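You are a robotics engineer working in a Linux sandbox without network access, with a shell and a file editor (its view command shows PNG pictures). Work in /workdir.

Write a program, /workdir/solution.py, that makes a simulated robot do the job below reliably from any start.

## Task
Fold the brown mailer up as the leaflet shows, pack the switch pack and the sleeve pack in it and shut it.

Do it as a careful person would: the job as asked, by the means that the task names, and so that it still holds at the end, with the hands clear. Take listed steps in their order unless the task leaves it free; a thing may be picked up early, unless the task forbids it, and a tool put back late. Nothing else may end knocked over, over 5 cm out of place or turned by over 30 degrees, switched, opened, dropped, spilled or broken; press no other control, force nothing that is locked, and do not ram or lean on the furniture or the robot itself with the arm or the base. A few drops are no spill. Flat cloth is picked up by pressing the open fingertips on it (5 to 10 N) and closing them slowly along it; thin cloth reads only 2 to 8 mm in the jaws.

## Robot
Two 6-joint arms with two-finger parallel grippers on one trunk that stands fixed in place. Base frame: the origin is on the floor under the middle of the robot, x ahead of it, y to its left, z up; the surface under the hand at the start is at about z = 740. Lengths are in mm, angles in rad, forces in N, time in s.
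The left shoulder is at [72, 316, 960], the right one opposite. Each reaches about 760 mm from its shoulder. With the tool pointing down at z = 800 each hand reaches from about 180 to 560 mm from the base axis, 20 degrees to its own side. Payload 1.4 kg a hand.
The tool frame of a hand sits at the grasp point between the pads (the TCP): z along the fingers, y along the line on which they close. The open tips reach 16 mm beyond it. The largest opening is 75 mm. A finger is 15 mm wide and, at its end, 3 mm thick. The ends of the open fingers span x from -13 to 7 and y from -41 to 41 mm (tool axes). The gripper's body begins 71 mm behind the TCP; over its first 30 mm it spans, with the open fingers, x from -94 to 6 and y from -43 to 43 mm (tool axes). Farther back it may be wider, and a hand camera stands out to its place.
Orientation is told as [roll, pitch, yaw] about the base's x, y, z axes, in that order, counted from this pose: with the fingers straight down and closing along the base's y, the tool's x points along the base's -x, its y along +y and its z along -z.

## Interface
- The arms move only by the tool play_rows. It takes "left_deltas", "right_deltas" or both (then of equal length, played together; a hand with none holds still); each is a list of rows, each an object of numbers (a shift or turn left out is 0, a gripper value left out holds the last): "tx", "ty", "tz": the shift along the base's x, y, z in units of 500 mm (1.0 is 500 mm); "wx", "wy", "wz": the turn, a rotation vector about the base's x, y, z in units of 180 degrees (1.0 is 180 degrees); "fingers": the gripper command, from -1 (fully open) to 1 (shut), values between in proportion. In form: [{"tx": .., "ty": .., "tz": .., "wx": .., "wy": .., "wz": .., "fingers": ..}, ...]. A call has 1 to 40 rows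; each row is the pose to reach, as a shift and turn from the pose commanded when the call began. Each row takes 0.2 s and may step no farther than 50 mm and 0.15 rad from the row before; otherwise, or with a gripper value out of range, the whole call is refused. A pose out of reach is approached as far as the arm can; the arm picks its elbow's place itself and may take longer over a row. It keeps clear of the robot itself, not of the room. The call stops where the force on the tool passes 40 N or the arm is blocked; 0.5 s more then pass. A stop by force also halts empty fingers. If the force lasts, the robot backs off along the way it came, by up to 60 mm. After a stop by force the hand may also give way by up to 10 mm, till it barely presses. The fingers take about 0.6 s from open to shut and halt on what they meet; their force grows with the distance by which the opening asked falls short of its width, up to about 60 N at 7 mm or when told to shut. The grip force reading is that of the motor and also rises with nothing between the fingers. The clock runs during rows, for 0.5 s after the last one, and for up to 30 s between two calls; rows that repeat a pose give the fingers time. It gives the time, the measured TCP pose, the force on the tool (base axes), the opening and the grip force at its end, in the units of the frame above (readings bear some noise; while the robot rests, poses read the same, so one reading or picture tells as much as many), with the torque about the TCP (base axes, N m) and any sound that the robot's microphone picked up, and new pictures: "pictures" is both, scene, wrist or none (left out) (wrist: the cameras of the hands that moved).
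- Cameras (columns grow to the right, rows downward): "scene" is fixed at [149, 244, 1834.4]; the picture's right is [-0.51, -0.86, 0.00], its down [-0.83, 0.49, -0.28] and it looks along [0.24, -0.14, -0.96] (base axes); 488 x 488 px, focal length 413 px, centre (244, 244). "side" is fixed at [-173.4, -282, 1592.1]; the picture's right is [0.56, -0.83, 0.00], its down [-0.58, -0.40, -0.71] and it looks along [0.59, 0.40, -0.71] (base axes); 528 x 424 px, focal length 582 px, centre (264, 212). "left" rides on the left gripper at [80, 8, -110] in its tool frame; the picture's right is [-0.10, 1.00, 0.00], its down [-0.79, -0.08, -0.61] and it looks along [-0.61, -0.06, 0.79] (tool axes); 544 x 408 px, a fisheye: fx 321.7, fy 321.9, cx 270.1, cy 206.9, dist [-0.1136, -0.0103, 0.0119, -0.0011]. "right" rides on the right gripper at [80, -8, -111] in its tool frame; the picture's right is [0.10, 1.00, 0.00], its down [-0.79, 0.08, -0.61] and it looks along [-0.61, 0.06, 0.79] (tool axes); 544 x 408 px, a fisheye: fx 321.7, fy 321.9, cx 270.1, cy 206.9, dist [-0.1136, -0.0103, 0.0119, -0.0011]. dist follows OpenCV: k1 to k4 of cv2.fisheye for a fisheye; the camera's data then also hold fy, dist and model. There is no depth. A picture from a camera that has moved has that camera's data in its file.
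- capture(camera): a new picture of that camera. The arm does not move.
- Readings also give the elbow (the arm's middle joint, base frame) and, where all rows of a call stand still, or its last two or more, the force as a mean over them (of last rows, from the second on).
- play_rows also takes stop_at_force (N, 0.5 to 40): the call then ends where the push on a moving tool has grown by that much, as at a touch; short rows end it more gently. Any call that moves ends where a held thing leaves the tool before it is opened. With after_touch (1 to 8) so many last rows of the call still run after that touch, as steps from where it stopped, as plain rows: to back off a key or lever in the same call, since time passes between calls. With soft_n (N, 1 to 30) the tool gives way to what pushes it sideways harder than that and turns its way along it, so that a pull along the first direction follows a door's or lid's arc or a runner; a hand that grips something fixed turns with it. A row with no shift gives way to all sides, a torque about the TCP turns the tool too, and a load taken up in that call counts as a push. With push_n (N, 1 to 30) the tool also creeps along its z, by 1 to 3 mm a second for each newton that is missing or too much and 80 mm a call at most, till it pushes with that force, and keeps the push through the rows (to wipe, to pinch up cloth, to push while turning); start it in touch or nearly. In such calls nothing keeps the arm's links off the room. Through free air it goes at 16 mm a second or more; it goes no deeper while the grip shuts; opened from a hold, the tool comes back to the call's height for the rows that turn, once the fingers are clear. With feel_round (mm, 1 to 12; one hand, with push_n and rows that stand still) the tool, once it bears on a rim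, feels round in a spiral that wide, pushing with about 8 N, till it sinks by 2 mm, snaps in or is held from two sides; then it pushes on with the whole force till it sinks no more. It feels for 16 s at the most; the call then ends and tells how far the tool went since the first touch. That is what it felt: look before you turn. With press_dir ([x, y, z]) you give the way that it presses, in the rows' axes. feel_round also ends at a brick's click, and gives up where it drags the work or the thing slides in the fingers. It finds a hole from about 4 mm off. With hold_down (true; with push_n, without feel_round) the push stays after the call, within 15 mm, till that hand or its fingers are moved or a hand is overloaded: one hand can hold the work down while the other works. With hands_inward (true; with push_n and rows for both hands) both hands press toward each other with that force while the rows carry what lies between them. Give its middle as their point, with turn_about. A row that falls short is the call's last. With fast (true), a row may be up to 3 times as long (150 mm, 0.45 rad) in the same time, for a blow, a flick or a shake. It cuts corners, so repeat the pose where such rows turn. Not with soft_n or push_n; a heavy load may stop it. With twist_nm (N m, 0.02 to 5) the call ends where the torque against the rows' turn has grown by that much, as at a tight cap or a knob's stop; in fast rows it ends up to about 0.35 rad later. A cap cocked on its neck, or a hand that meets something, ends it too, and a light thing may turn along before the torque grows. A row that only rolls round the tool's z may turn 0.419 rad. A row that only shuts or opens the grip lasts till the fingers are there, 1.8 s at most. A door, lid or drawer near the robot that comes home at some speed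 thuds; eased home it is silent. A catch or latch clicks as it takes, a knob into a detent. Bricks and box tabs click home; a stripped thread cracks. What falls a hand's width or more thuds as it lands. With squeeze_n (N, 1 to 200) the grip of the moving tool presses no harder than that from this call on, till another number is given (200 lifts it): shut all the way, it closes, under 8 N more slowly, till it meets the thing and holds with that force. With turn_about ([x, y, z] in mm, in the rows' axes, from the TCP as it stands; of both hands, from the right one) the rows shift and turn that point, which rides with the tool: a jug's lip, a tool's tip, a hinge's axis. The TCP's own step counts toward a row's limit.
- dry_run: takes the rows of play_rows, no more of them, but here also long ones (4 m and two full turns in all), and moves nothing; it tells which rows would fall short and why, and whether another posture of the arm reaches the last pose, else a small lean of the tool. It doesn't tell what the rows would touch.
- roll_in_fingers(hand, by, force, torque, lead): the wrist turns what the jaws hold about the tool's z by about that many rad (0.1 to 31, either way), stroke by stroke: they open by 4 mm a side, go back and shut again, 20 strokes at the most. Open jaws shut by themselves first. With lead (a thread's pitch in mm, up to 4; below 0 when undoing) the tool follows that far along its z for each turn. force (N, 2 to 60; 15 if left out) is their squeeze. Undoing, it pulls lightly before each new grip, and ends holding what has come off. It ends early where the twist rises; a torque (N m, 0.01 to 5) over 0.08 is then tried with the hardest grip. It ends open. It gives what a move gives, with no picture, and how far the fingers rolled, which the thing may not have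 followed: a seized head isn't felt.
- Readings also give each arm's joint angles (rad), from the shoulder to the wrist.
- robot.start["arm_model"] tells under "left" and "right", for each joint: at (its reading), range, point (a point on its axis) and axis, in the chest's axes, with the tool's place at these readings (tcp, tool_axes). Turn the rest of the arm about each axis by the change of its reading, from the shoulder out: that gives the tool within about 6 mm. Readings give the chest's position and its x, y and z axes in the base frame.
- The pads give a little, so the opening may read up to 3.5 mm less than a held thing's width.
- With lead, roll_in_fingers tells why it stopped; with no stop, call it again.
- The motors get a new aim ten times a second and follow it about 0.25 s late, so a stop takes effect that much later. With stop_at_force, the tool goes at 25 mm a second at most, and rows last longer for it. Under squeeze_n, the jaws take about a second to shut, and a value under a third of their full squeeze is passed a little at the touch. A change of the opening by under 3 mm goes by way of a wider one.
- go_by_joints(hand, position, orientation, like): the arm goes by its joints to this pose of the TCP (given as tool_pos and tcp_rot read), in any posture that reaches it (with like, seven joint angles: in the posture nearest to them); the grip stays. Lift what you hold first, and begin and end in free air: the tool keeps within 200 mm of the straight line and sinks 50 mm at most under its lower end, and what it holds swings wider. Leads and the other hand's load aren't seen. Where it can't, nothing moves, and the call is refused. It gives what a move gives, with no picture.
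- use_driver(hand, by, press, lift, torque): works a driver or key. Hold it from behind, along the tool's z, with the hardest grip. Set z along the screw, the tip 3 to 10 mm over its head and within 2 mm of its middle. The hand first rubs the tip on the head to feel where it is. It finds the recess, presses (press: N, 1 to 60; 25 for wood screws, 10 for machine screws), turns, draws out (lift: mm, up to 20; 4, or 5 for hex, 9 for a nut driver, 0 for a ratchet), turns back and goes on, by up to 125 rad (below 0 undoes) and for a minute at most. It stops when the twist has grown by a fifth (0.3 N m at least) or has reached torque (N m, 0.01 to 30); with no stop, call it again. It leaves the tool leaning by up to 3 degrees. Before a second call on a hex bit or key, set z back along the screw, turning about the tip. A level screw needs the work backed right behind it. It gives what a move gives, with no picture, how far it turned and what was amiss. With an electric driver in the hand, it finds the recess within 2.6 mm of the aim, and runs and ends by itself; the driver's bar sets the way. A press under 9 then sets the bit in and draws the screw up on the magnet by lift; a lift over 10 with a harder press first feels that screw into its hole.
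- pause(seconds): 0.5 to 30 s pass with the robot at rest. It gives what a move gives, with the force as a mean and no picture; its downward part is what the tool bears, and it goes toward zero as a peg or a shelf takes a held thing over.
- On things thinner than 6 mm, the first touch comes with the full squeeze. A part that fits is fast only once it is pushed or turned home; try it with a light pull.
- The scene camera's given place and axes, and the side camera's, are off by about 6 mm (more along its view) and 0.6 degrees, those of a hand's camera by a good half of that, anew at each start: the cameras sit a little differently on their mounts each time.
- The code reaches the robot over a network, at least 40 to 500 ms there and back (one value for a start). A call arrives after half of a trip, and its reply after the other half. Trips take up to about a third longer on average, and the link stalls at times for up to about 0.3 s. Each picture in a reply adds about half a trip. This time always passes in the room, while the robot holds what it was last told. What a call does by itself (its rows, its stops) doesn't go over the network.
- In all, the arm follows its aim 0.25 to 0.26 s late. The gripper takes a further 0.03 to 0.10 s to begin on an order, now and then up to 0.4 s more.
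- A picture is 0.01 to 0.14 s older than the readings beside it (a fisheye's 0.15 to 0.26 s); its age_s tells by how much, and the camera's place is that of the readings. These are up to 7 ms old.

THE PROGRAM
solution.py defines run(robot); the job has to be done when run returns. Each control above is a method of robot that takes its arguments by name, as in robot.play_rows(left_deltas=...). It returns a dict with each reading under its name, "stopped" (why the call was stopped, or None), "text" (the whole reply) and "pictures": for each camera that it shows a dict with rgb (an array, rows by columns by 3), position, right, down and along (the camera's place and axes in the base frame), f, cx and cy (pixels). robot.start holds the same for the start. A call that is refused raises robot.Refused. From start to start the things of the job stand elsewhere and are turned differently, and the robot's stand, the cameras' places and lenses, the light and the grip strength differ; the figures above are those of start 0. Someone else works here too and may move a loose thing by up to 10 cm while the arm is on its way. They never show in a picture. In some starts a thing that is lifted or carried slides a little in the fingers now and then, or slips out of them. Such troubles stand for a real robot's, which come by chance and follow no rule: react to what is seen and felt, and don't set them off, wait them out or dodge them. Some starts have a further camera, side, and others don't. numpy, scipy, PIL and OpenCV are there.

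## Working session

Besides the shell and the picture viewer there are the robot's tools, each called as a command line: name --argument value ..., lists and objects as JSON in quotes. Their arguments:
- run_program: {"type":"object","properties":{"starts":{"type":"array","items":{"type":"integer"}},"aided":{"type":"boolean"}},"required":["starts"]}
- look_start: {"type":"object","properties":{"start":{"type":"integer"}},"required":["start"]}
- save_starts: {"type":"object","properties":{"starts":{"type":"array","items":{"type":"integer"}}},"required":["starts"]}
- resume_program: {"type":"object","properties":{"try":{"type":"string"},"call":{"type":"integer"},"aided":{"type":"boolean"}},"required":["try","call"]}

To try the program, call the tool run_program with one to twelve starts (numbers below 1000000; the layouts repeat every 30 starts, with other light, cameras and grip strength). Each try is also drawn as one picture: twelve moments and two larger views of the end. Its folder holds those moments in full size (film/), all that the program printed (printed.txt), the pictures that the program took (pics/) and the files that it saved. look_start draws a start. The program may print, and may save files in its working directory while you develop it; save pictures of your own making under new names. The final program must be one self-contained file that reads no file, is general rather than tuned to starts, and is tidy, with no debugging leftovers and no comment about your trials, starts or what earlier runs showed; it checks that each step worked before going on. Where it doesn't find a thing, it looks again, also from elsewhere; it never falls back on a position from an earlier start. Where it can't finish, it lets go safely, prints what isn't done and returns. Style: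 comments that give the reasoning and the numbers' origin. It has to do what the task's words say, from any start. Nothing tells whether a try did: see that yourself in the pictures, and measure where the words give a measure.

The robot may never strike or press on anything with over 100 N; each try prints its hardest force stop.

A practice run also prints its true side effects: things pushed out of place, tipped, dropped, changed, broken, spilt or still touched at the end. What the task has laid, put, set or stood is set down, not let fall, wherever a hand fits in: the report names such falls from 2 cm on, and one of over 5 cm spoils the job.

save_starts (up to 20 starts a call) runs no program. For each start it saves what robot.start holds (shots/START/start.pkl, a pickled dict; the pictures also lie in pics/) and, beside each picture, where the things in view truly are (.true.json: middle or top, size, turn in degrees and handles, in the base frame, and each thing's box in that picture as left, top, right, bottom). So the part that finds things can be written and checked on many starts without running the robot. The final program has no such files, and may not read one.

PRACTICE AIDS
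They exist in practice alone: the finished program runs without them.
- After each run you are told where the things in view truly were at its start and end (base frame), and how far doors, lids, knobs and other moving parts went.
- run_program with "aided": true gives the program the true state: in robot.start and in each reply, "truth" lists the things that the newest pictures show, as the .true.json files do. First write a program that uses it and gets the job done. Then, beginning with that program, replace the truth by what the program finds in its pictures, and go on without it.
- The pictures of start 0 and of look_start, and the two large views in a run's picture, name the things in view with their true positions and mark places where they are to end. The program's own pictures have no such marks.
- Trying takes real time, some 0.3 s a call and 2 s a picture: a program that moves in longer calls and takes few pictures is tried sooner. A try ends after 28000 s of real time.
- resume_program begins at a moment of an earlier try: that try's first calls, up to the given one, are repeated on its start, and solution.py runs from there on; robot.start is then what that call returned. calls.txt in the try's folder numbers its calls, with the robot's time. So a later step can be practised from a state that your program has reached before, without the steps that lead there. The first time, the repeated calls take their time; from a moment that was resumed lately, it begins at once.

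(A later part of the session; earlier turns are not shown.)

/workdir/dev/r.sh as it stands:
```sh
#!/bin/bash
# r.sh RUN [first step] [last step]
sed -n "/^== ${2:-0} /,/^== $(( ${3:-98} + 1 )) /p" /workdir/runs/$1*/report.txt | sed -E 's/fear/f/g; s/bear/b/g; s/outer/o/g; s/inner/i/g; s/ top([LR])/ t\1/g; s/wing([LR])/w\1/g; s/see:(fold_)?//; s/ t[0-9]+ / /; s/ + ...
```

run_program --starts '[19,0,8,35,42,61]' --aided true

```text
start 19: the program ran to its end; ended at 1207 s after 525 calls; force stops 0; side effects: none; picture: runs/077_start19/film.png
truly, at the start (base frame, mm): brown mailer middle [545.0, 37.0, 742.0], turned 54.0 degrees; switch pack middle [554.0, -392.0, 749.0], turned -56.0 degrees; brown mailer inside top [542.0, 39.0, 743.0], turned 54.0 degrees; sleeve pack middle [435.0, 346.0, 748.0], turned 82.0 degrees; brown mailer tuck flap middle [340.0, 186.0, 741.0], turned to 0.0 degrees (shut 90.0, open 0.0); brown mailer left lid wing middle [344.0, 54.0, 742.0], turned to -0.0 degrees (shut 90.0, open 0.0); brown mailer lid middle [406.0, 138.0, 742.0], turned to 0.0 degrees (shut 90.0, open 0.0); brown mailer right lid wing middle [466.0, 223.0, 742.0], turned to -0.0 degrees (shut 90.0, open 0.0); brown mailer back wall middle [475.0, 88.0, 742.0], turned to -0.0 degrees (shut 90.0, open 0.0); brown mailer left back ear middle [409.0, -6.0, 742.0], turned to -0.0 degrees (shut 90.0, open 0.0); scrap tray middle [505.0, -590.0, 754.0], turned -90.0 degrees; rusty switch middle [410.0, -700.0, 744.0], turned -85.0 degrees; brown mailer right back ear middle [543.0, 180.0, 742.0], turned to -0.0 degrees (shut 90.0, open 0.0); brown mailer left outer wall middle [473.0, -64.0, 742.0], turned to -0.0 degrees (shut 90.0,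 open 0.0); brown mailer left wall top middle [453.0, -91.0, 742.0], turned to -0.0 degrees (shut 90.0, open 0.0); brown mailer left inner wall middle [433.0, -118.0, 742.0], turned to -0.0 degrees (shut 90.0, open 0.0)
truly, at the end (base frame, mm): brown mailer middle [424.0, 7.0, 741.0], turned -97.0 degrees; switch pack middle [422.0, 5.0, 752.0], turned 83.0 degrees; sleeve pack middle [422.0, 5.0, 769.0], turned -97.0 degrees; scrap tray middle [505.0, -590.0, 754.0], turned -90.0 degrees; rusty switch middle [410.0, -700.0, 744.0], turned -85.0 degrees; brown mailer left wall top middle [435.0, 96.0, 803.0], turned to 85.2 degrees (shut 90.0, open 0.0); brown mailer left lid wing middle [430.0, 88.0, 816.0], turned to 91.3 degrees (shut 90.0, open 0.0); brown mailer right wall top middle [414.0, -83.0, 803.0], turned to 84.6 degrees (shut 90.0, open 0.0); brown mailer right lid wing middle [412.0, -73.0, 816.0], turned to 92.3 degrees (shut 90.0, open 0.0); brown mailer left outer wall middle [435.0, 100.0, 772.0], turned to 89.6 degrees (shut 90.0, open 0.0); brown mailer right outer wall middle [413.0, -86.0, 772.0], turned to 89.6 degrees (shut 90.0, open 0.0); brown mailer left inner wall middle [434.0, 93.0, 773.0], turned to 94.1 degrees (shut 90.0, open 0.0); brown mailer tuck flap middle [364.0, 14.0, 855.0], turned to 55.5 degrees (shut 90.0, open 0.0); switch lead middle [555.0, -687.0, 742.0]; brown mailer front wall middle [369.0, 13.0, 772.0], turned to 91.3 degrees (shut 90.0, open 0.0); brown mailer lid middle [434.0, 6.0, 834.0], turned to 54.1 degrees (shut 90.0, open 0.0)
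truly, parts that move: brown mailer tuck flap turns from 90 (shut) to 0 (open) degrees: 0 at the start, 0 to 112.5 on the way, 55.5 at the end; brown mailer left lid wing turns from 90 (shut) to 0 (open) degrees: -0 at the start, -34.1 to 153.1 on the way, 91.3 at the end; brown mailer lid turns from 90 (shut) to 0 (open) degrees: 0 at the start, -21.4 to 86.9 on the way, 54.1 at the end; brown mailer right lid wing turns from 90 (shut) to 0 (open) degrees: -0 at the start, -0 to 155 on the way, 92.3 at the end; brown mailer back wall turns from 90 (shut) to 0 (open) degrees: -0 at the start, -0.1 to 146.9 on the way, 91.3 at the end; brown mailer left back ear turns from 90 (shut) to 0 (open) degrees: -0 at the start, -21.9 to 141.7 on the way, 89.5 at the end; brown mailer right back ear turns from 90 (shut) to 0 (open) degrees: -0 at the start, -25.8 to 147.4 on the way, 89.5 at the end; brown mailer left outer wall turns from 90 (shut) to 0 (open) degrees: -0 at the start, -0.3 to 90.4 on the way, 89.6 at the end
The mailer is folded, packed and shut.

start 0: the program ran to its end; ended at 1149 s after 477 calls; force stops 0; side effects: none; picture: runs/077_start0/film.png
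truly, at the start (base frame, mm): brown mailer middle [401.0, 179.0, 742.0], turned -28.0 degrees; switch pack middle [436.0, -243.0, 749.0], turned 123.0 degrees; brown mailer inside top [403.0, 182.0, 743.0], turned -28.0 degrees; sleeve pack middle [453.0, 497.0, 748.0], turned -148.0 degrees; scrap tray middle [405.0, -490.0, 754.0], turned -90.0 degrees; rusty switch middle [310.0, -600.0, 744.0], turned -85.0 degrees; switch lead middle [455.0, -587.0, 742.0]; brown mailer left lid wing middle [389.0, 381.0, 742.0], turned to -0.0 degrees (shut 90.0, open 0.0); brown mailer left inner wall middle [232.0, 267.0, 742.0], turned to -0.0 degrees (shut 90.0, open 0.0); brown mailer left back ear middle [339.0, 308.0, 742.0], turned to -0.0 degrees (shut 90.0, open 0.0); bright switch middle [450.0, -625.0, 744.0], turned -96.0 degrees; brown mailer left wall top middle [261.0, 252.0, 742.0], turned to -0.0 degrees (shut 90.0, open 0.0); brown mailer left outer wall middle [291.0, 236.0, 742.0], turned to -0.0 degrees (shut 90.0, open 0.0); brown mailer lid middle [481.0, 332.0, 742.0], turned to 0.0 degrees (shut 90.0, open 0.0); brown mailer tuck flap middle [519.0, 404.0, 741.0], turned to 0.0 degrees (shut 90.0, open 0.0); brown mailer back wall middle [442.0, 256.0, 742.0], turned to -0.0 degrees (shut 90.0, open 0.0)
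truly, at the end (base frame, mm): brown mailer middle [428.0, -10.0, 741.0], turned -94.0 degrees; scrap tray middle [405.0, -490.0, 754.0], turned -90.0 degrees; rusty switch middle [310.0, -600.0, 744.0], turned -85.0 degrees; switch lead middle [455.0, -587.0, 742.0]; bright switch middle [450.0, -625.0, 744.0], turned -96.0 degrees; brown mailer right wall top middle [422.0, -100.0, 803.0], turned to 86.3 degrees (shut 90.0, open 0.0); brown mailer right outer wall middle [422.0, -104.0, 772.0], turned to 89.6 degrees (shut 90.0, open 0.0); brown mailer right inner wall middle [423.0, -97.0, 773.0], turned to 93.0 degrees (shut 90.0, open 0.0); brown mailer left wall top middle [433.0, 80.0, 803.0], turned to 86.9 degrees (shut 90.0, open 0.0); brown mailer right lid wing middle [424.0, -92.0, 778.0], turned to 91.3 degrees (shut 90.0, open 0.0); brown mailer left outer wall middle [434.0, 83.0, 772.0], turned to 89.5 degrees (shut 90.0, open 0.0); brown mailer left inner wall middle [433.0, 76.0, 773.0], turned to 92.4 degrees (shut 90.0, open 0.0); brown mailer left lid wing middle [434.0, 71.0, 778.0], turned to 91.8 degrees (shut 90.0, open 0.0); switch lead middle [596.0, -627.0, 742.0]; brown mailer front wall middle [371.0, -7.0, 772.0], turned to 89.1 degrees (shut 90.0, open 0.0); brown mailer tuck flap middle [374.0, -7.0, 771.0], turned to 88.3 degrees (shut 90.0, open 0.0)
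truly, parts that move: brown mailer left lid wing turns from 90 (shut) to 0 (open) degrees: -0 at the start, -41.3 to 155 on the way, 91.8 at the end; brown mailer left inner wall turns from 90 (shut) to 0 (open) degrees: -0 at the start, -0 to 110 on the way, 92.4 at the end; brown mailer left back ear turns from 90 (shut) to 0 (open) degrees: -0 at the start, -24.2 to 143.7 on the way, 89.5 at the end; brown mailer left wall top turns from 90 (shut) to 0 (open) degrees: -0 at the start, -0.9 to 98.1 on the way, 86.9 at the end; brown mailer left outer wall turns from 90 (shut) to 0 (open) degrees: -0 at the start, -1 to 90.1 on the way, 89.5 at the end; brown mailer lid turns from 90 (shut) to 0 (open) degrees: 0 at the start, -22.5 to 91.3 on the way, 91.3 at the end; brown mailer tuck flap turns from 90 (shut) to 0 (open) degrees: 0 at the start, 0 to 113.9 on the way, 88.3 at the end; brown mailer back wall turns from 90 (shut) to 0 (open) degrees: -0 at the start, -0 to 147.7 on the way, 91.1 at the end
The mailer is folded, packed and shut.

start 8: the program ran to its end; ended at 1278 s after 475 calls; force stops 0; side effects: none; picture: runs/077_start8/film.png
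truly, at the start (base frame, mm): brown mailer middle [454.0, -96.0, 742.0], turned -45.0 degrees; switch pack middle [377.0, -462.0, 749.0], turned 162.0 degrees; brown mailer inside top [457.0, -93.0, 743.0], turned -45.0 degrees; sleeve pack middle [627.0, 268.0, 748.0], turned 15.0 degrees; brown mailer left front ear middle [312.0, -75.0, 742.0], turned to -0.0 degrees (shut 90.0, open 0.0); brown mailer front wall middle [392.0, -157.0, 742.0], turned to -0.0 degrees (shut 90.0, open 0.0); brown mailer left outer wall middle [366.0, -8.0, 742.0], turned to -0.0 degrees (shut 90.0, open 0.0); brown mailer left wall top middle [342.0, 16.0, 742.0], turned to -0.0 degrees (shut 90.0, open 0.0); brown mailer right front ear middle [474.0, -238.0, 742.0], turned to -0.0 degrees (shut 90.0, open 0.0); brown mailer left inner wall middle [319.0, 39.0, 742.0], turned to -0.0 degrees (shut 90.0, open 0.0); brown mailer right outer wall middle [541.0, -184.0, 742.0], turned to -0.0 degrees (shut 90.0, open 0.0); brown mailer left back ear middle [433.0, 46.0, 742.0], turned to -0.0 degrees (shut 90.0, open 0.0); brown mailer back wall middle [516.0, -35.0, 742.0], turned to -0.0 degrees (shut 90.0, open 0.0); brown mailer right wall top middle [565.0, -208.0, 742.0], turned to -0.0 degrees (shut 90.0, open 0.0); brown mailer right inner wall middle [589.0, -232.0, 742.0], turned to -0.0 degrees (shut 90.0, open 0.0); brown mailer right back ear middle [596.0, -117.0, 742.0], turned to -0.0 degrees (shut 90.0, open 0.0)
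truly, at the end (base frame, mm): brown mailer middle [410.0, 8.0, 741.0], turned -90.0 degrees; brown mailer left wall top middle [411.0, 98.0, 803.0], turned to 89.2 degrees (shut 90.0, open 0.0); brown mailer right wall top middle [410.0, -82.0, 803.0], turned to 84.0 degrees (shut 90.0, open 0.0); scrap tray middle [505.0, -640.0, 754.0], turned -90.0 degrees; brown mailer left outer wall middle [411.0, 101.0, 772.0], turned to 89.5 degrees (shut 90.0, open 0.0); brown mailer left inner wall middle [411.0, 94.0, 773.0], turned to 90.1 degrees (shut 90.0, open 0.0); brown mailer right outer wall middle [410.0, -86.0, 772.0], turned to 89.6 degrees (shut 90.0, open 0.0); brown mailer right inner wall middle [410.0, -79.0, 773.0], turned to 95.3 degrees (shut 90.0, open 0.0); rusty switch middle [410.0, -750.0, 744.0], turned -85.0 degrees; brown mailer front wall middle [353.0, 8.0, 772.0], turned to 89.1 degrees (shut 90.0, open 0.0); brown mailer tuck flap middle [357.0, 8.0, 771.0], turned to 88.1 degrees (shut 90.0, open 0.0); brown mailer lid middle [411.0, 8.0, 800.0], turned to 91.4 degrees (shut 90.0, open 0.0)
truly, parts that move: brown mailer left front ear turns from 90 (shut) to 0 (open) degrees: -0 at the start, -24.4 to 157.4 on the way, 89.5 at the end; brown mailer front wall turns from 90 (shut) to 0 (open) degrees: -0 at the start, -0 to 147.9 on the way, 89.1 at the end; brown mailer left outer wall turns from 90 (shut) to 0 (open) degrees: -0 at the start, -0.5 to 90.4 on the way, 89.5 at the end; brown mailer left wall top turns from 90 (shut) to 0 (open) degrees: -0 at the start, -0.6 to 98.1 on the way, 89.2 at the end; brown mailer right front ear turns from 90 (shut) to 0 (open) degrees: -0 at the start, -28.6 to 148.4 on the way, 89.5 at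 the end; brown mailer left inner wall turns from 90 (shut) to 0 (open) degrees: -0 at the start, -0.5 to 110.6 on the way, 90.1 at the end; brown mailer right outer wall turns from 90 (shut) to 0 (open) degrees: -0 at the start, -8.6 to 90.3 on the way, 89.6 at the end; brown mailer left back ear turns from 90 (shut) to 0 (open) degrees: -0 at the start, -22 to 148.8 on the way, 89.5 at the end
The mailer is folded, packed and shut.

start 35: the program ran to its end; ended at 1334 s after 533 calls; force stops 2, the hardest at 40 N; side effects: none; picture: runs/077_start35/film.png
truly, at the start (base frame, mm): brown mailer middle [339.0, 156.0, 742.0], turned 155.0 degrees; switch pack middle [345.0, -269.0, 749.0], turned 38.0 degrees; brown mailer inside top [338.0, 152.0, 743.0], turned 155.0 degrees; sleeve pack middle [466.0, 333.0, 748.0], turned -130.0 degrees; brown mailer lid middle [267.0, -1.0, 742.0], turned to -0.0 degrees (shut 90.0, open 0.0); brown mailer tuck flap middle [233.0, -75.0, 742.0], turned to 0.0 degrees (shut 90.0, open 0.0); brown mailer right front ear middle [271.0, 281.0, 742.0], turned to 0.0 degrees (shut 90.0, open 0.0); brown mailer left lid wing middle [362.0, -45.0, 742.0], turned to -0.0 degrees (shut 90.0, open 0.0); brown mailer front wall middle [376.0, 234.0, 742.0], turned to -0.0 degrees (shut 90.0, open 0.0); brown mailer right outer wall middle [227.0, 207.0, 742.0], turned to -0.0 degrees (shut 90.0, open 0.0); brown mailer back wall middle [303.0, 76.0, 742.0], turned to -0.1 degrees (shut 90.0, open 0.0); brown mailer right lid wing middle [172.0, 42.0, 742.0], turned to -0.0 degrees (shut 90.0, open 0.0); brown mailer right wall top middle [196.0, 221.0, 742.0], turned to -0.0 degrees (shut 90.0, open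 0.0); brown mailer left back ear middle [408.0, 30.0, 742.0], turned to -0.0 degrees (shut 90.0, open 0.0); brown mailer right inner wall middle [166.0, 235.0, 742.0], turned to -0.0 degrees (shut 90.0, open 0.0); brown mailer right back ear middle [199.0, 126.0, 742.0], turned to -0.0 degrees (shut 90.0, open 0.0)
truly, at the end (base frame, mm): brown mailer middle [438.0, -3.0, 741.0], turned -94.0 degrees; scrap tray middle [405.0, -590.0, 754.0], turned -90.0 degrees; rusty switch middle [310.0, -700.0, 744.0], turned -85.0 degrees; brown mailer left wall top middle [445.0, 87.0, 803.0], turned to 87.8 degrees (shut 90.0, open 0.0); switch lead middle [455.0, -687.0, 742.0]; brown mailer right wall top middle [432.0, -93.0, 803.0], turned to 84.0 degrees (shut 90.0, open 0.0); brown mailer left outer wall middle [445.0, 90.0, 772.0], turned to 89.5 degrees (shut 90.0, open 0.0); brown mailer right outer wall middle [432.0, -96.0, 772.0], turned to 89.6 degrees (shut 90.0, open 0.0); brown mailer left inner wall middle [445.0, 83.0, 773.0], turned to 91.6 degrees (shut 90.0, open 0.0); brown mailer right inner wall middle [432.0, -89.0, 773.0], turned to 95.3 degrees (shut 90.0, open 0.0); brown mailer right lid wing middle [433.0, -85.0, 778.0], turned to 89.8 degrees (shut 90.0, open 0.0); bright switch middle [450.0, -725.0, 744.0], turned -96.0 degrees; brown mailer front wall middle [382.0, 1.0, 772.0], turned to 89.1 degrees (shut 90.0, open 0.0); brown mailer tuck flap middle [385.0, 1.0, 771.0], turned to 88.2 degrees (shut 90.0, open 0.0); brown mailer lid middle [439.0, -3.0, 800.0], turned to 91.4 degrees (shut 90.0, open 0.0)
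truly, parts that move: brown mailer lid turns from 90 (shut) to 0 (open) degrees: -0 at the start, -18.4 to 91.4 on the way, 91.4 at the end; brown mailer tuck flap turns from 90 (shut) to 0 (open) degrees: 0 at the start, -4.1 to 111.7 on the way, 88.2 at the end; brown mailer right front ear turns from 90 (shut) to 0 (open) degrees: 0 at the start, -27.9 to 146.3 on the way, 89.5 at the end; brown mailer left lid wing turns from 90 (shut) to 0 (open) degrees: -0 at the start, -34.7 to 150.6 on the way, 89.7 at the end; brown mailer front wall turns from 90 (shut) to 0 (open) degrees: -0 at the start, -0.1 to 147.8 on the way, 89.1 at the end; brown mailer right outer wall turns from 90 (shut) to 0 (open) degrees: -0 at the start, -8 to 90.2 on the way, 89.6 at the end; brown mailer back wall turns from 90 (shut) to 0 (open) degrees: -0.1 at the start, -0.1 to 146.3 on the way, 91.1 at the end; brown mailer right lid wing turns from 90 (shut) to 0 (open) degrees: -0 at the start, -0 to 151 on the way, 89.8 at the end
The mailer is folded, packed and shut.

start 42: the program ran to its end; ended at 1182 s after 497 calls; force stops 1, the hardest at 40 N; side effects: none; picture: runs/077_start42/film.png
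truly, at the start (base frame, mm): brown mailer middle [356.0, 150.0, 742.0], turned -47.0 degrees; switch pack middle [352.0, -152.0, 749.0], turned -17.0 degrees; brown mailer inside top [359.0, 153.0, 743.0], turned -47.0 degrees; sleeve pack middle [304.0, 571.0, 748.0], turned -170.0 degrees; brown mailer front wall middle [293.0, 91.0, 742.0], turned to -0.0 degrees (shut 90.0, open 0.0); brown mailer left back ear middle [340.0, 292.0, 742.0], turned to -0.0 degrees (shut 90.0, open 0.0); brown mailer right front ear middle [373.0, 8.0, 742.0], turned to -0.0 degrees (shut 90.0, open 0.0); brown mailer left lid wing middle [410.0, 345.0, 742.0], turned to -0.0 degrees (shut 90.0, open 0.0); brown mailer left inner wall middle [225.0, 289.0, 742.0], turned to -0.0 degrees (shut 90.0, open 0.0); brown mailer left wall top middle [248.0, 265.0, 742.0], turned to -0.0 degrees (shut 90.0, open 0.0); brown mailer left outer wall middle [271.0, 240.0, 742.0], turned to -0.0 degrees (shut 90.0, open 0.0); brown mailer right outer wall middle [442.0, 60.0, 742.0], turned to -0.0 degrees (shut 90.0, open 0.0); brown mailer left front ear middle [215.0, 175.0, 742.0], turned to -0.0 degrees (shut 90.0, open 0.0); brown mailer right wall top middle [465.0, 35.0, 742.0], turned to -0.0 degrees (shut 90.0, open 0.0); brown mailer back wall middle [420.0, 210.0, 742.0], turned to -0.0 degrees (shut 90.0, open 0.0); brown mailer lid middle [482.0, 269.0, 742.0], turned to 0.0 degrees (shut 90.0, open 0.0)
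truly, at the end (base frame, mm): brown mailer middle [435.0, -8.0, 741.0], turned -98.0 degrees; scrap tray middle [405.0, -440.0, 754.0], turned -90.0 degrees; rusty switch middle [310.0, -550.0, 744.0], turned -85.0 degrees; switch lead middle [455.0, -537.0, 742.0]; bright switch middle [450.0, -575.0, 744.0], turned -96.0 degrees; brown mailer right wall top middle [422.0, -97.0, 803.0], turned to 86.9 degrees (shut 90.0, open 0.0); brown mailer left wall top middle [447.0, 82.0, 803.0], turned to 87.0 degrees (shut 90.0, open 0.0); brown mailer right outer wall middle [422.0, -100.0, 772.0], turned to 89.5 degrees (shut 90.0, open 0.0); brown mailer left outer wall middle [448.0, 85.0, 772.0], turned to 89.5 degrees (shut 90.0, open 0.0); brown mailer right inner wall middle [423.0, -93.0, 773.0], turned to 92.4 degrees (shut 90.0, open 0.0); brown mailer left inner wall middle [447.0, 78.0, 773.0], turned to 92.3 degrees (shut 90.0, open 0.0); brown mailer left lid wing middle [447.0, 74.0, 778.0], turned to 89.3 degrees (shut 90.0, open 0.0); brown mailer right lid wing middle [424.0, -89.0, 778.0], turned to 91.3 degrees (shut 90.0, open 0.0); switch lead middle [596.0, -577.0, 742.0]; brown mailer front wall middle [378.0, 0.0, 772.0], turned to 89.1 degrees (shut 90.0, open 0.0); brown mailer tuck flap middle [381.0, 0.0, 771.0], turned to 88.2 degrees (shut 90.0, open 0.0)
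truly, parts that move: brown mailer front wall turns from 90 (shut) to 0 (open) degrees: -0 at the start, -0 to 147.8 on the way, 89.1 at the end; brown mailer left back ear turns from 90 (shut) to 0 (open) degrees: -0 at the start, -22 to 145.5 on the way, 89.5 at the end; brown mailer right front ear turns from 90 (shut) to 0 (open) degrees: -0 at the start, -28 to 149.8 on the way, 89.5 at the end; brown mailer left lid wing turns from 90 (shut) to 0 (open) degrees: -0 at the start, -38.9 to 149.6 on the way, 89.3 at the end; brown mailer left inner wall turns from 90 (shut) to 0 (open) degrees: -0 at the start, -0 to 111 on the way, 92.3 at the end; brown mailer left wall top turns from 90 (shut) to 0 (open) degrees: -0 at the start, -0.8 to 99 on the way, 87 at the end; brown mailer left outer wall turns from 90 (shut) to 0 (open) degrees: -0 at the start, -1.1 to 90.3 on the way, 89.5 at the end; brown mailer right outer wall turns from 90 (shut) to 0 (open) degrees: -0 at the start, -7.1 to 90.2 on the way, 89.5 at the end
The mailer is folded, packed and shut.

start 61: the program ran to its end; ended at 1260 s after 532 calls; force stops 0; side effects: none; picture: runs/077_start61/film.png
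truly, at the start (base frame, mm): brown mailer middle [538.0, 83.0, 742.0], turned 60.0 degrees; switch pack middle [524.0, -172.0, 749.0], turned -156.0 degrees; brown mailer inside top [535.0, 85.0, 743.0], turned 60.0 degrees; sleeve pack middle [467.0, 415.0, 748.0], turned -149.0 degrees; brown mailer tuck flap middle [319.0, 212.0, 741.0], turned to 0.0 degrees (shut 90.0, open 0.0); brown mailer lid middle [390.0, 170.0, 742.0], turned to -0.0 degrees (shut 90.0, open 0.0); brown mailer right lid wing middle [442.0, 261.0, 742.0], turned to -0.0 degrees (shut 90.0, open 0.0); brown mailer left lid wing middle [336.0, 80.0, 742.0], turned to -0.0 degrees (shut 90.0, open 0.0); brown mailer back wall middle [463.0, 127.0, 742.0], turned to -0.0 degrees (shut 90.0, open 0.0); brown mailer right back ear middle [523.0, 226.0, 742.0], turned to -0.0 degrees (shut 90.0, open 0.0); brown mailer left back ear middle [406.0, 27.0, 742.0], turned to -0.0 degrees (shut 90.0, open 0.0); rusty switch middle [410.0, -550.0, 744.0], turned -85.0 degrees; scrap tray middle [505.0, -440.0, 754.0], turned -90.0 degrees; brown mailer right outer wall middle [601.0, 190.0, 742.0], turned to -0.0 degrees (shut 90.0, open 0.0); brown mailer left outer wall middle [476.0, -24.0, 742.0], turned to -0.0 degrees (shut 90.0, open 0.0); brown mailer right wall top middle [618.0, 219.0, 742.0], turned to -0.0 degrees (shut 90.0, open 0.0)
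truly, at the end (base frame, mm): brown mailer middle [425.0, -6.0, 741.0], turned -93.0 degrees; rusty switch middle [410.0, -550.0, 744.0], turned -85.0 degrees; scrap tray middle [505.0, -440.0, 754.0], turned -90.0 degrees; switch lead middle [555.0, -537.0, 742.0]; brown mailer right wall top middle [420.0, -96.0, 803.0], turned to 89.1 degrees (shut 90.0, open 0.0); bright switch middle [550.0, -575.0, 744.0], turned -96.0 degrees; brown mailer right outer wall middle [420.0, -99.0, 772.0], turned to 89.5 degrees (shut 90.0, open 0.0); brown mailer left wall top middle [431.0, 84.0, 803.0], turned to 89.9 degrees (shut 90.0, open 0.0); brown mailer right inner wall middle [420.0, -92.0, 773.0], turned to 90.2 degrees (shut 90.0, open 0.0); brown mailer right lid wing middle [421.0, -87.0, 778.0], turned to 92.4 degrees (shut 90.0, open 0.0); brown mailer left outer wall middle [431.0, 88.0, 772.0], turned to 89.5 degrees (shut 90.0, open 0.0); brown mailer left inner wall middle [431.0, 81.0, 773.0], turned to 89.5 degrees (shut 90.0, open 0.0); brown mailer front wall middle [369.0, -2.0, 772.0], turned to 89.1 degrees (shut 90.0, open 0.0); brown mailer tuck flap middle [372.0, -2.0, 771.0], turned to 88.2 degrees (shut 90.0, open 0.0); brown mailer lid middle [426.0, -6.0, 800.0], turned to 91.3 degrees (shut 90.0, open 0.0)
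truly, parts that move: brown mailer tuck flap turns from 90 (shut) to 0 (open) degrees: 0 at the start, 0 to 114 on the way, 88.2 at the end; brown mailer lid turns from 90 (shut) to 0 (open) degrees: -0 at the start, -23.8 to 91.3 on the way, 91.3 at the end; brown mailer right lid wing turns from 90 (shut) to 0 (open) degrees: -0 at the start, -0 to 155.4 on the way, 92.4 at the end; brown mailer left lid wing turns from 90 (shut) to 0 (open) degrees: -0 at the start, -32.4 to 155 on the way, 92.3 at the end; brown mailer back wall turns from 90 (shut) to 0 (open) degrees: -0 at the start, -0.1 to 146.5 on the way, 91.1 at the end; brown mailer right back ear turns from 90 (shut) to 0 (open) degrees: -0 at the start, -24.6 to 145.6 on the way, 89.5 at the end; brown mailer left back ear turns from 90 (shut) to 0 (open) degrees: -0 at the start, -20.7 to 144.2 on the way, 89.5 at the end; brown mailer right outer wall turns from 90 (shut) to 0 (open) degrees: -0 at the start, -9 to 90.2 on the way, 89.5 at the end
The mailer is folded, packed and shut.
```

```bash
cd /workdir; bash dev/r.sh 077_start19 17 18 | cut -c1-260 | head -60; grep -c . runs/077_*/report.txt; grep '^!!' runs/077_*/report.txt | cut -c1-200; grep -i MOVED runs/077_*/report.txt | head
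```

```text
== 17 crease the lid
424 crease_lid 0.83 411,-5,-1 e(4,-1,-1) 
429 top L (-33,8,74) m(-3,7,-8) op0.2 411,-5,-1 e(1,-4,-1) back=91 lid=85
436 crease_lid 0.50 419,-2,-1 e(9,-1,-1) back=91/96 lid=52/48
ck 437 t1009
== 18 shut the lid
443 tuck_in R (121,48,5) m(4,-1,-6) op56.3 419,-2,-1 e(9,-1,-1) 
449 tuck_in R (111,47,4) m(1,-2,0) op55.9 419,-2,-1 e(9,-1,-1) 
453 tuck_in L (-27,5,117) m(-2,0,-3) op59.9 419,-2,-1 e(3,0,-1) tuck=105
456 tuck_in L (-44,-4,70) m(-7,-8,1) op44.0 419,-2,-1 e(2,0,-1) lid=77 tuck=86
459 tuck_in L (-47,8,69) m(2,3,-3) op56.1 419,-2,-1 e(2,0,-1) lid=85 tuck=65
464 top L (-45,8,75) m(3,3,14) op55.7 419,-2,-1 e(2,0,-1) tuck=46
471 shut_lid FAIL 429,2,-2 e(11,4,0) back=91/97 lid=54/85 tuck=62/85
!! shut the lid: the mailer does not look as it should
476 recover 0.46 428,3,-2 e(10,5,-0) back=91/97 front=91/87 lid=54/86 tuck=62/84
481 top L (-49,7,75) m(0,2,15) op55.4 428,3,-2 e(10,6,-0) lid=87 tuck=46
488 shut_lid FAIL 431,9,-8 e(8,5,-1) back=91/96 lid=54/89 tuck=65/88
!! shut the lid: the mailer does not look as it should
493 recover 0.62 427,3,-7 e(4,-1,0) lid=54/91 tuck=65/85
498 top L (-45,7,75) m(0,2,9) op55.6 427,3,-7 e(4,-1,0) lid=86 tuck=48
505 shut_lid FAIL 433,10,-7 e(9,4,0) back=91/95 lid=54/86 tuck=55/86
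!! shut the lid: the mailer does not look as it should
510 recover 0.75 427,5,-7 e(3,-1,-0) lid=54/91 tuck=55/85
515 top L (-45,9,76) m(-1,4,8) op55.4 427,5,-7 e(3,-1,-0) lid=86 tuck=48
522 shut_lid 0.37 433,9,-7 e(9,2,0) lid=54/85 tuck=56/81
ck 523 t1198
!! The mailer is folded, packed and shut.
runs/077_start0/report.txt:115
runs/077_start19/report.txt:126
runs/077_start35/report.txt:122
runs/077_start42/report.txt:118
runs/077_start61/report.txt:126
runs/077_start8/report.txt:117
runs/077_start0/report.txt:!!    # 237 heard: click, click
runs/077_start0/report.txt:!!    # 274 heard: click, click
runs/077_start0/report.txt:!! The mailer is folded, packed and shut.
runs/077_start19/report.txt:!!    # 242 heard: click, click
runs/077_start19/report.txt:!!    # 278 heard: click, click
runs/077_start19/report.txt:!! shut the lid: the mailer does not look as it should
runs/077_start19/report.txt:!! shut the lid: the mailer does not look as it should
runs/077_start19/report.txt:!! shut the lid: the mailer does not look as it should
runs/077_start19/report.txt:!! The mailer is folded, packed and shut.
runs/077_start35/report.txt:!!    # 155 stopped in row 10 (right hand): the force on the tool passed its limit at 40 N (the readings are from after the stop); the commanded pose is now the measured on
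runs/077_start35/report.txt:!!    # 175 stopped in row 6 (right hand): the force on the tool passed its limit at 40 N (the readings are from after the stop); the commanded pose is now the measured one
runs/077_start35/report.txt:!!    # 290 heard: click, click
runs/077_start35/report.txt:!!    # 325 heard: click, click
runs/077_start35/report.txt:!! The mailer is folded, packed and shut.
runs/077_start42/report.txt:!!    # 144 stopped in row 6 (right hand): the force on the tool passed its limit at 40 N (the readings are from after the stop); the commanded pose is now the measured one
runs/077_start42/report.txt:!!    # 255 heard: click, click
runs/077_start42/report.txt:!!    # 291 heard: click, click
runs/077_start42/report.txt:!! The mailer is folded, packed and shut.
runs/077_start61/report.txt:!!    # 270 heard: click, click
runs/077_start61/report.txt:!! fold the left side wall: the side wall is 2.2 mm thick
runs/077_start61/report.txt:!!    # 327 heard: click, click
runs/077_start61/report.txt:!! The mailer is folded, packed and shut.
runs/077_start8/report.txt:!!    # 235 heard: click, click
runs/077_start8/report.txt:!!    # 281 heard: click, click
runs/077_start8/report.txt:!! The mailer is folded, packed and shut.
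```

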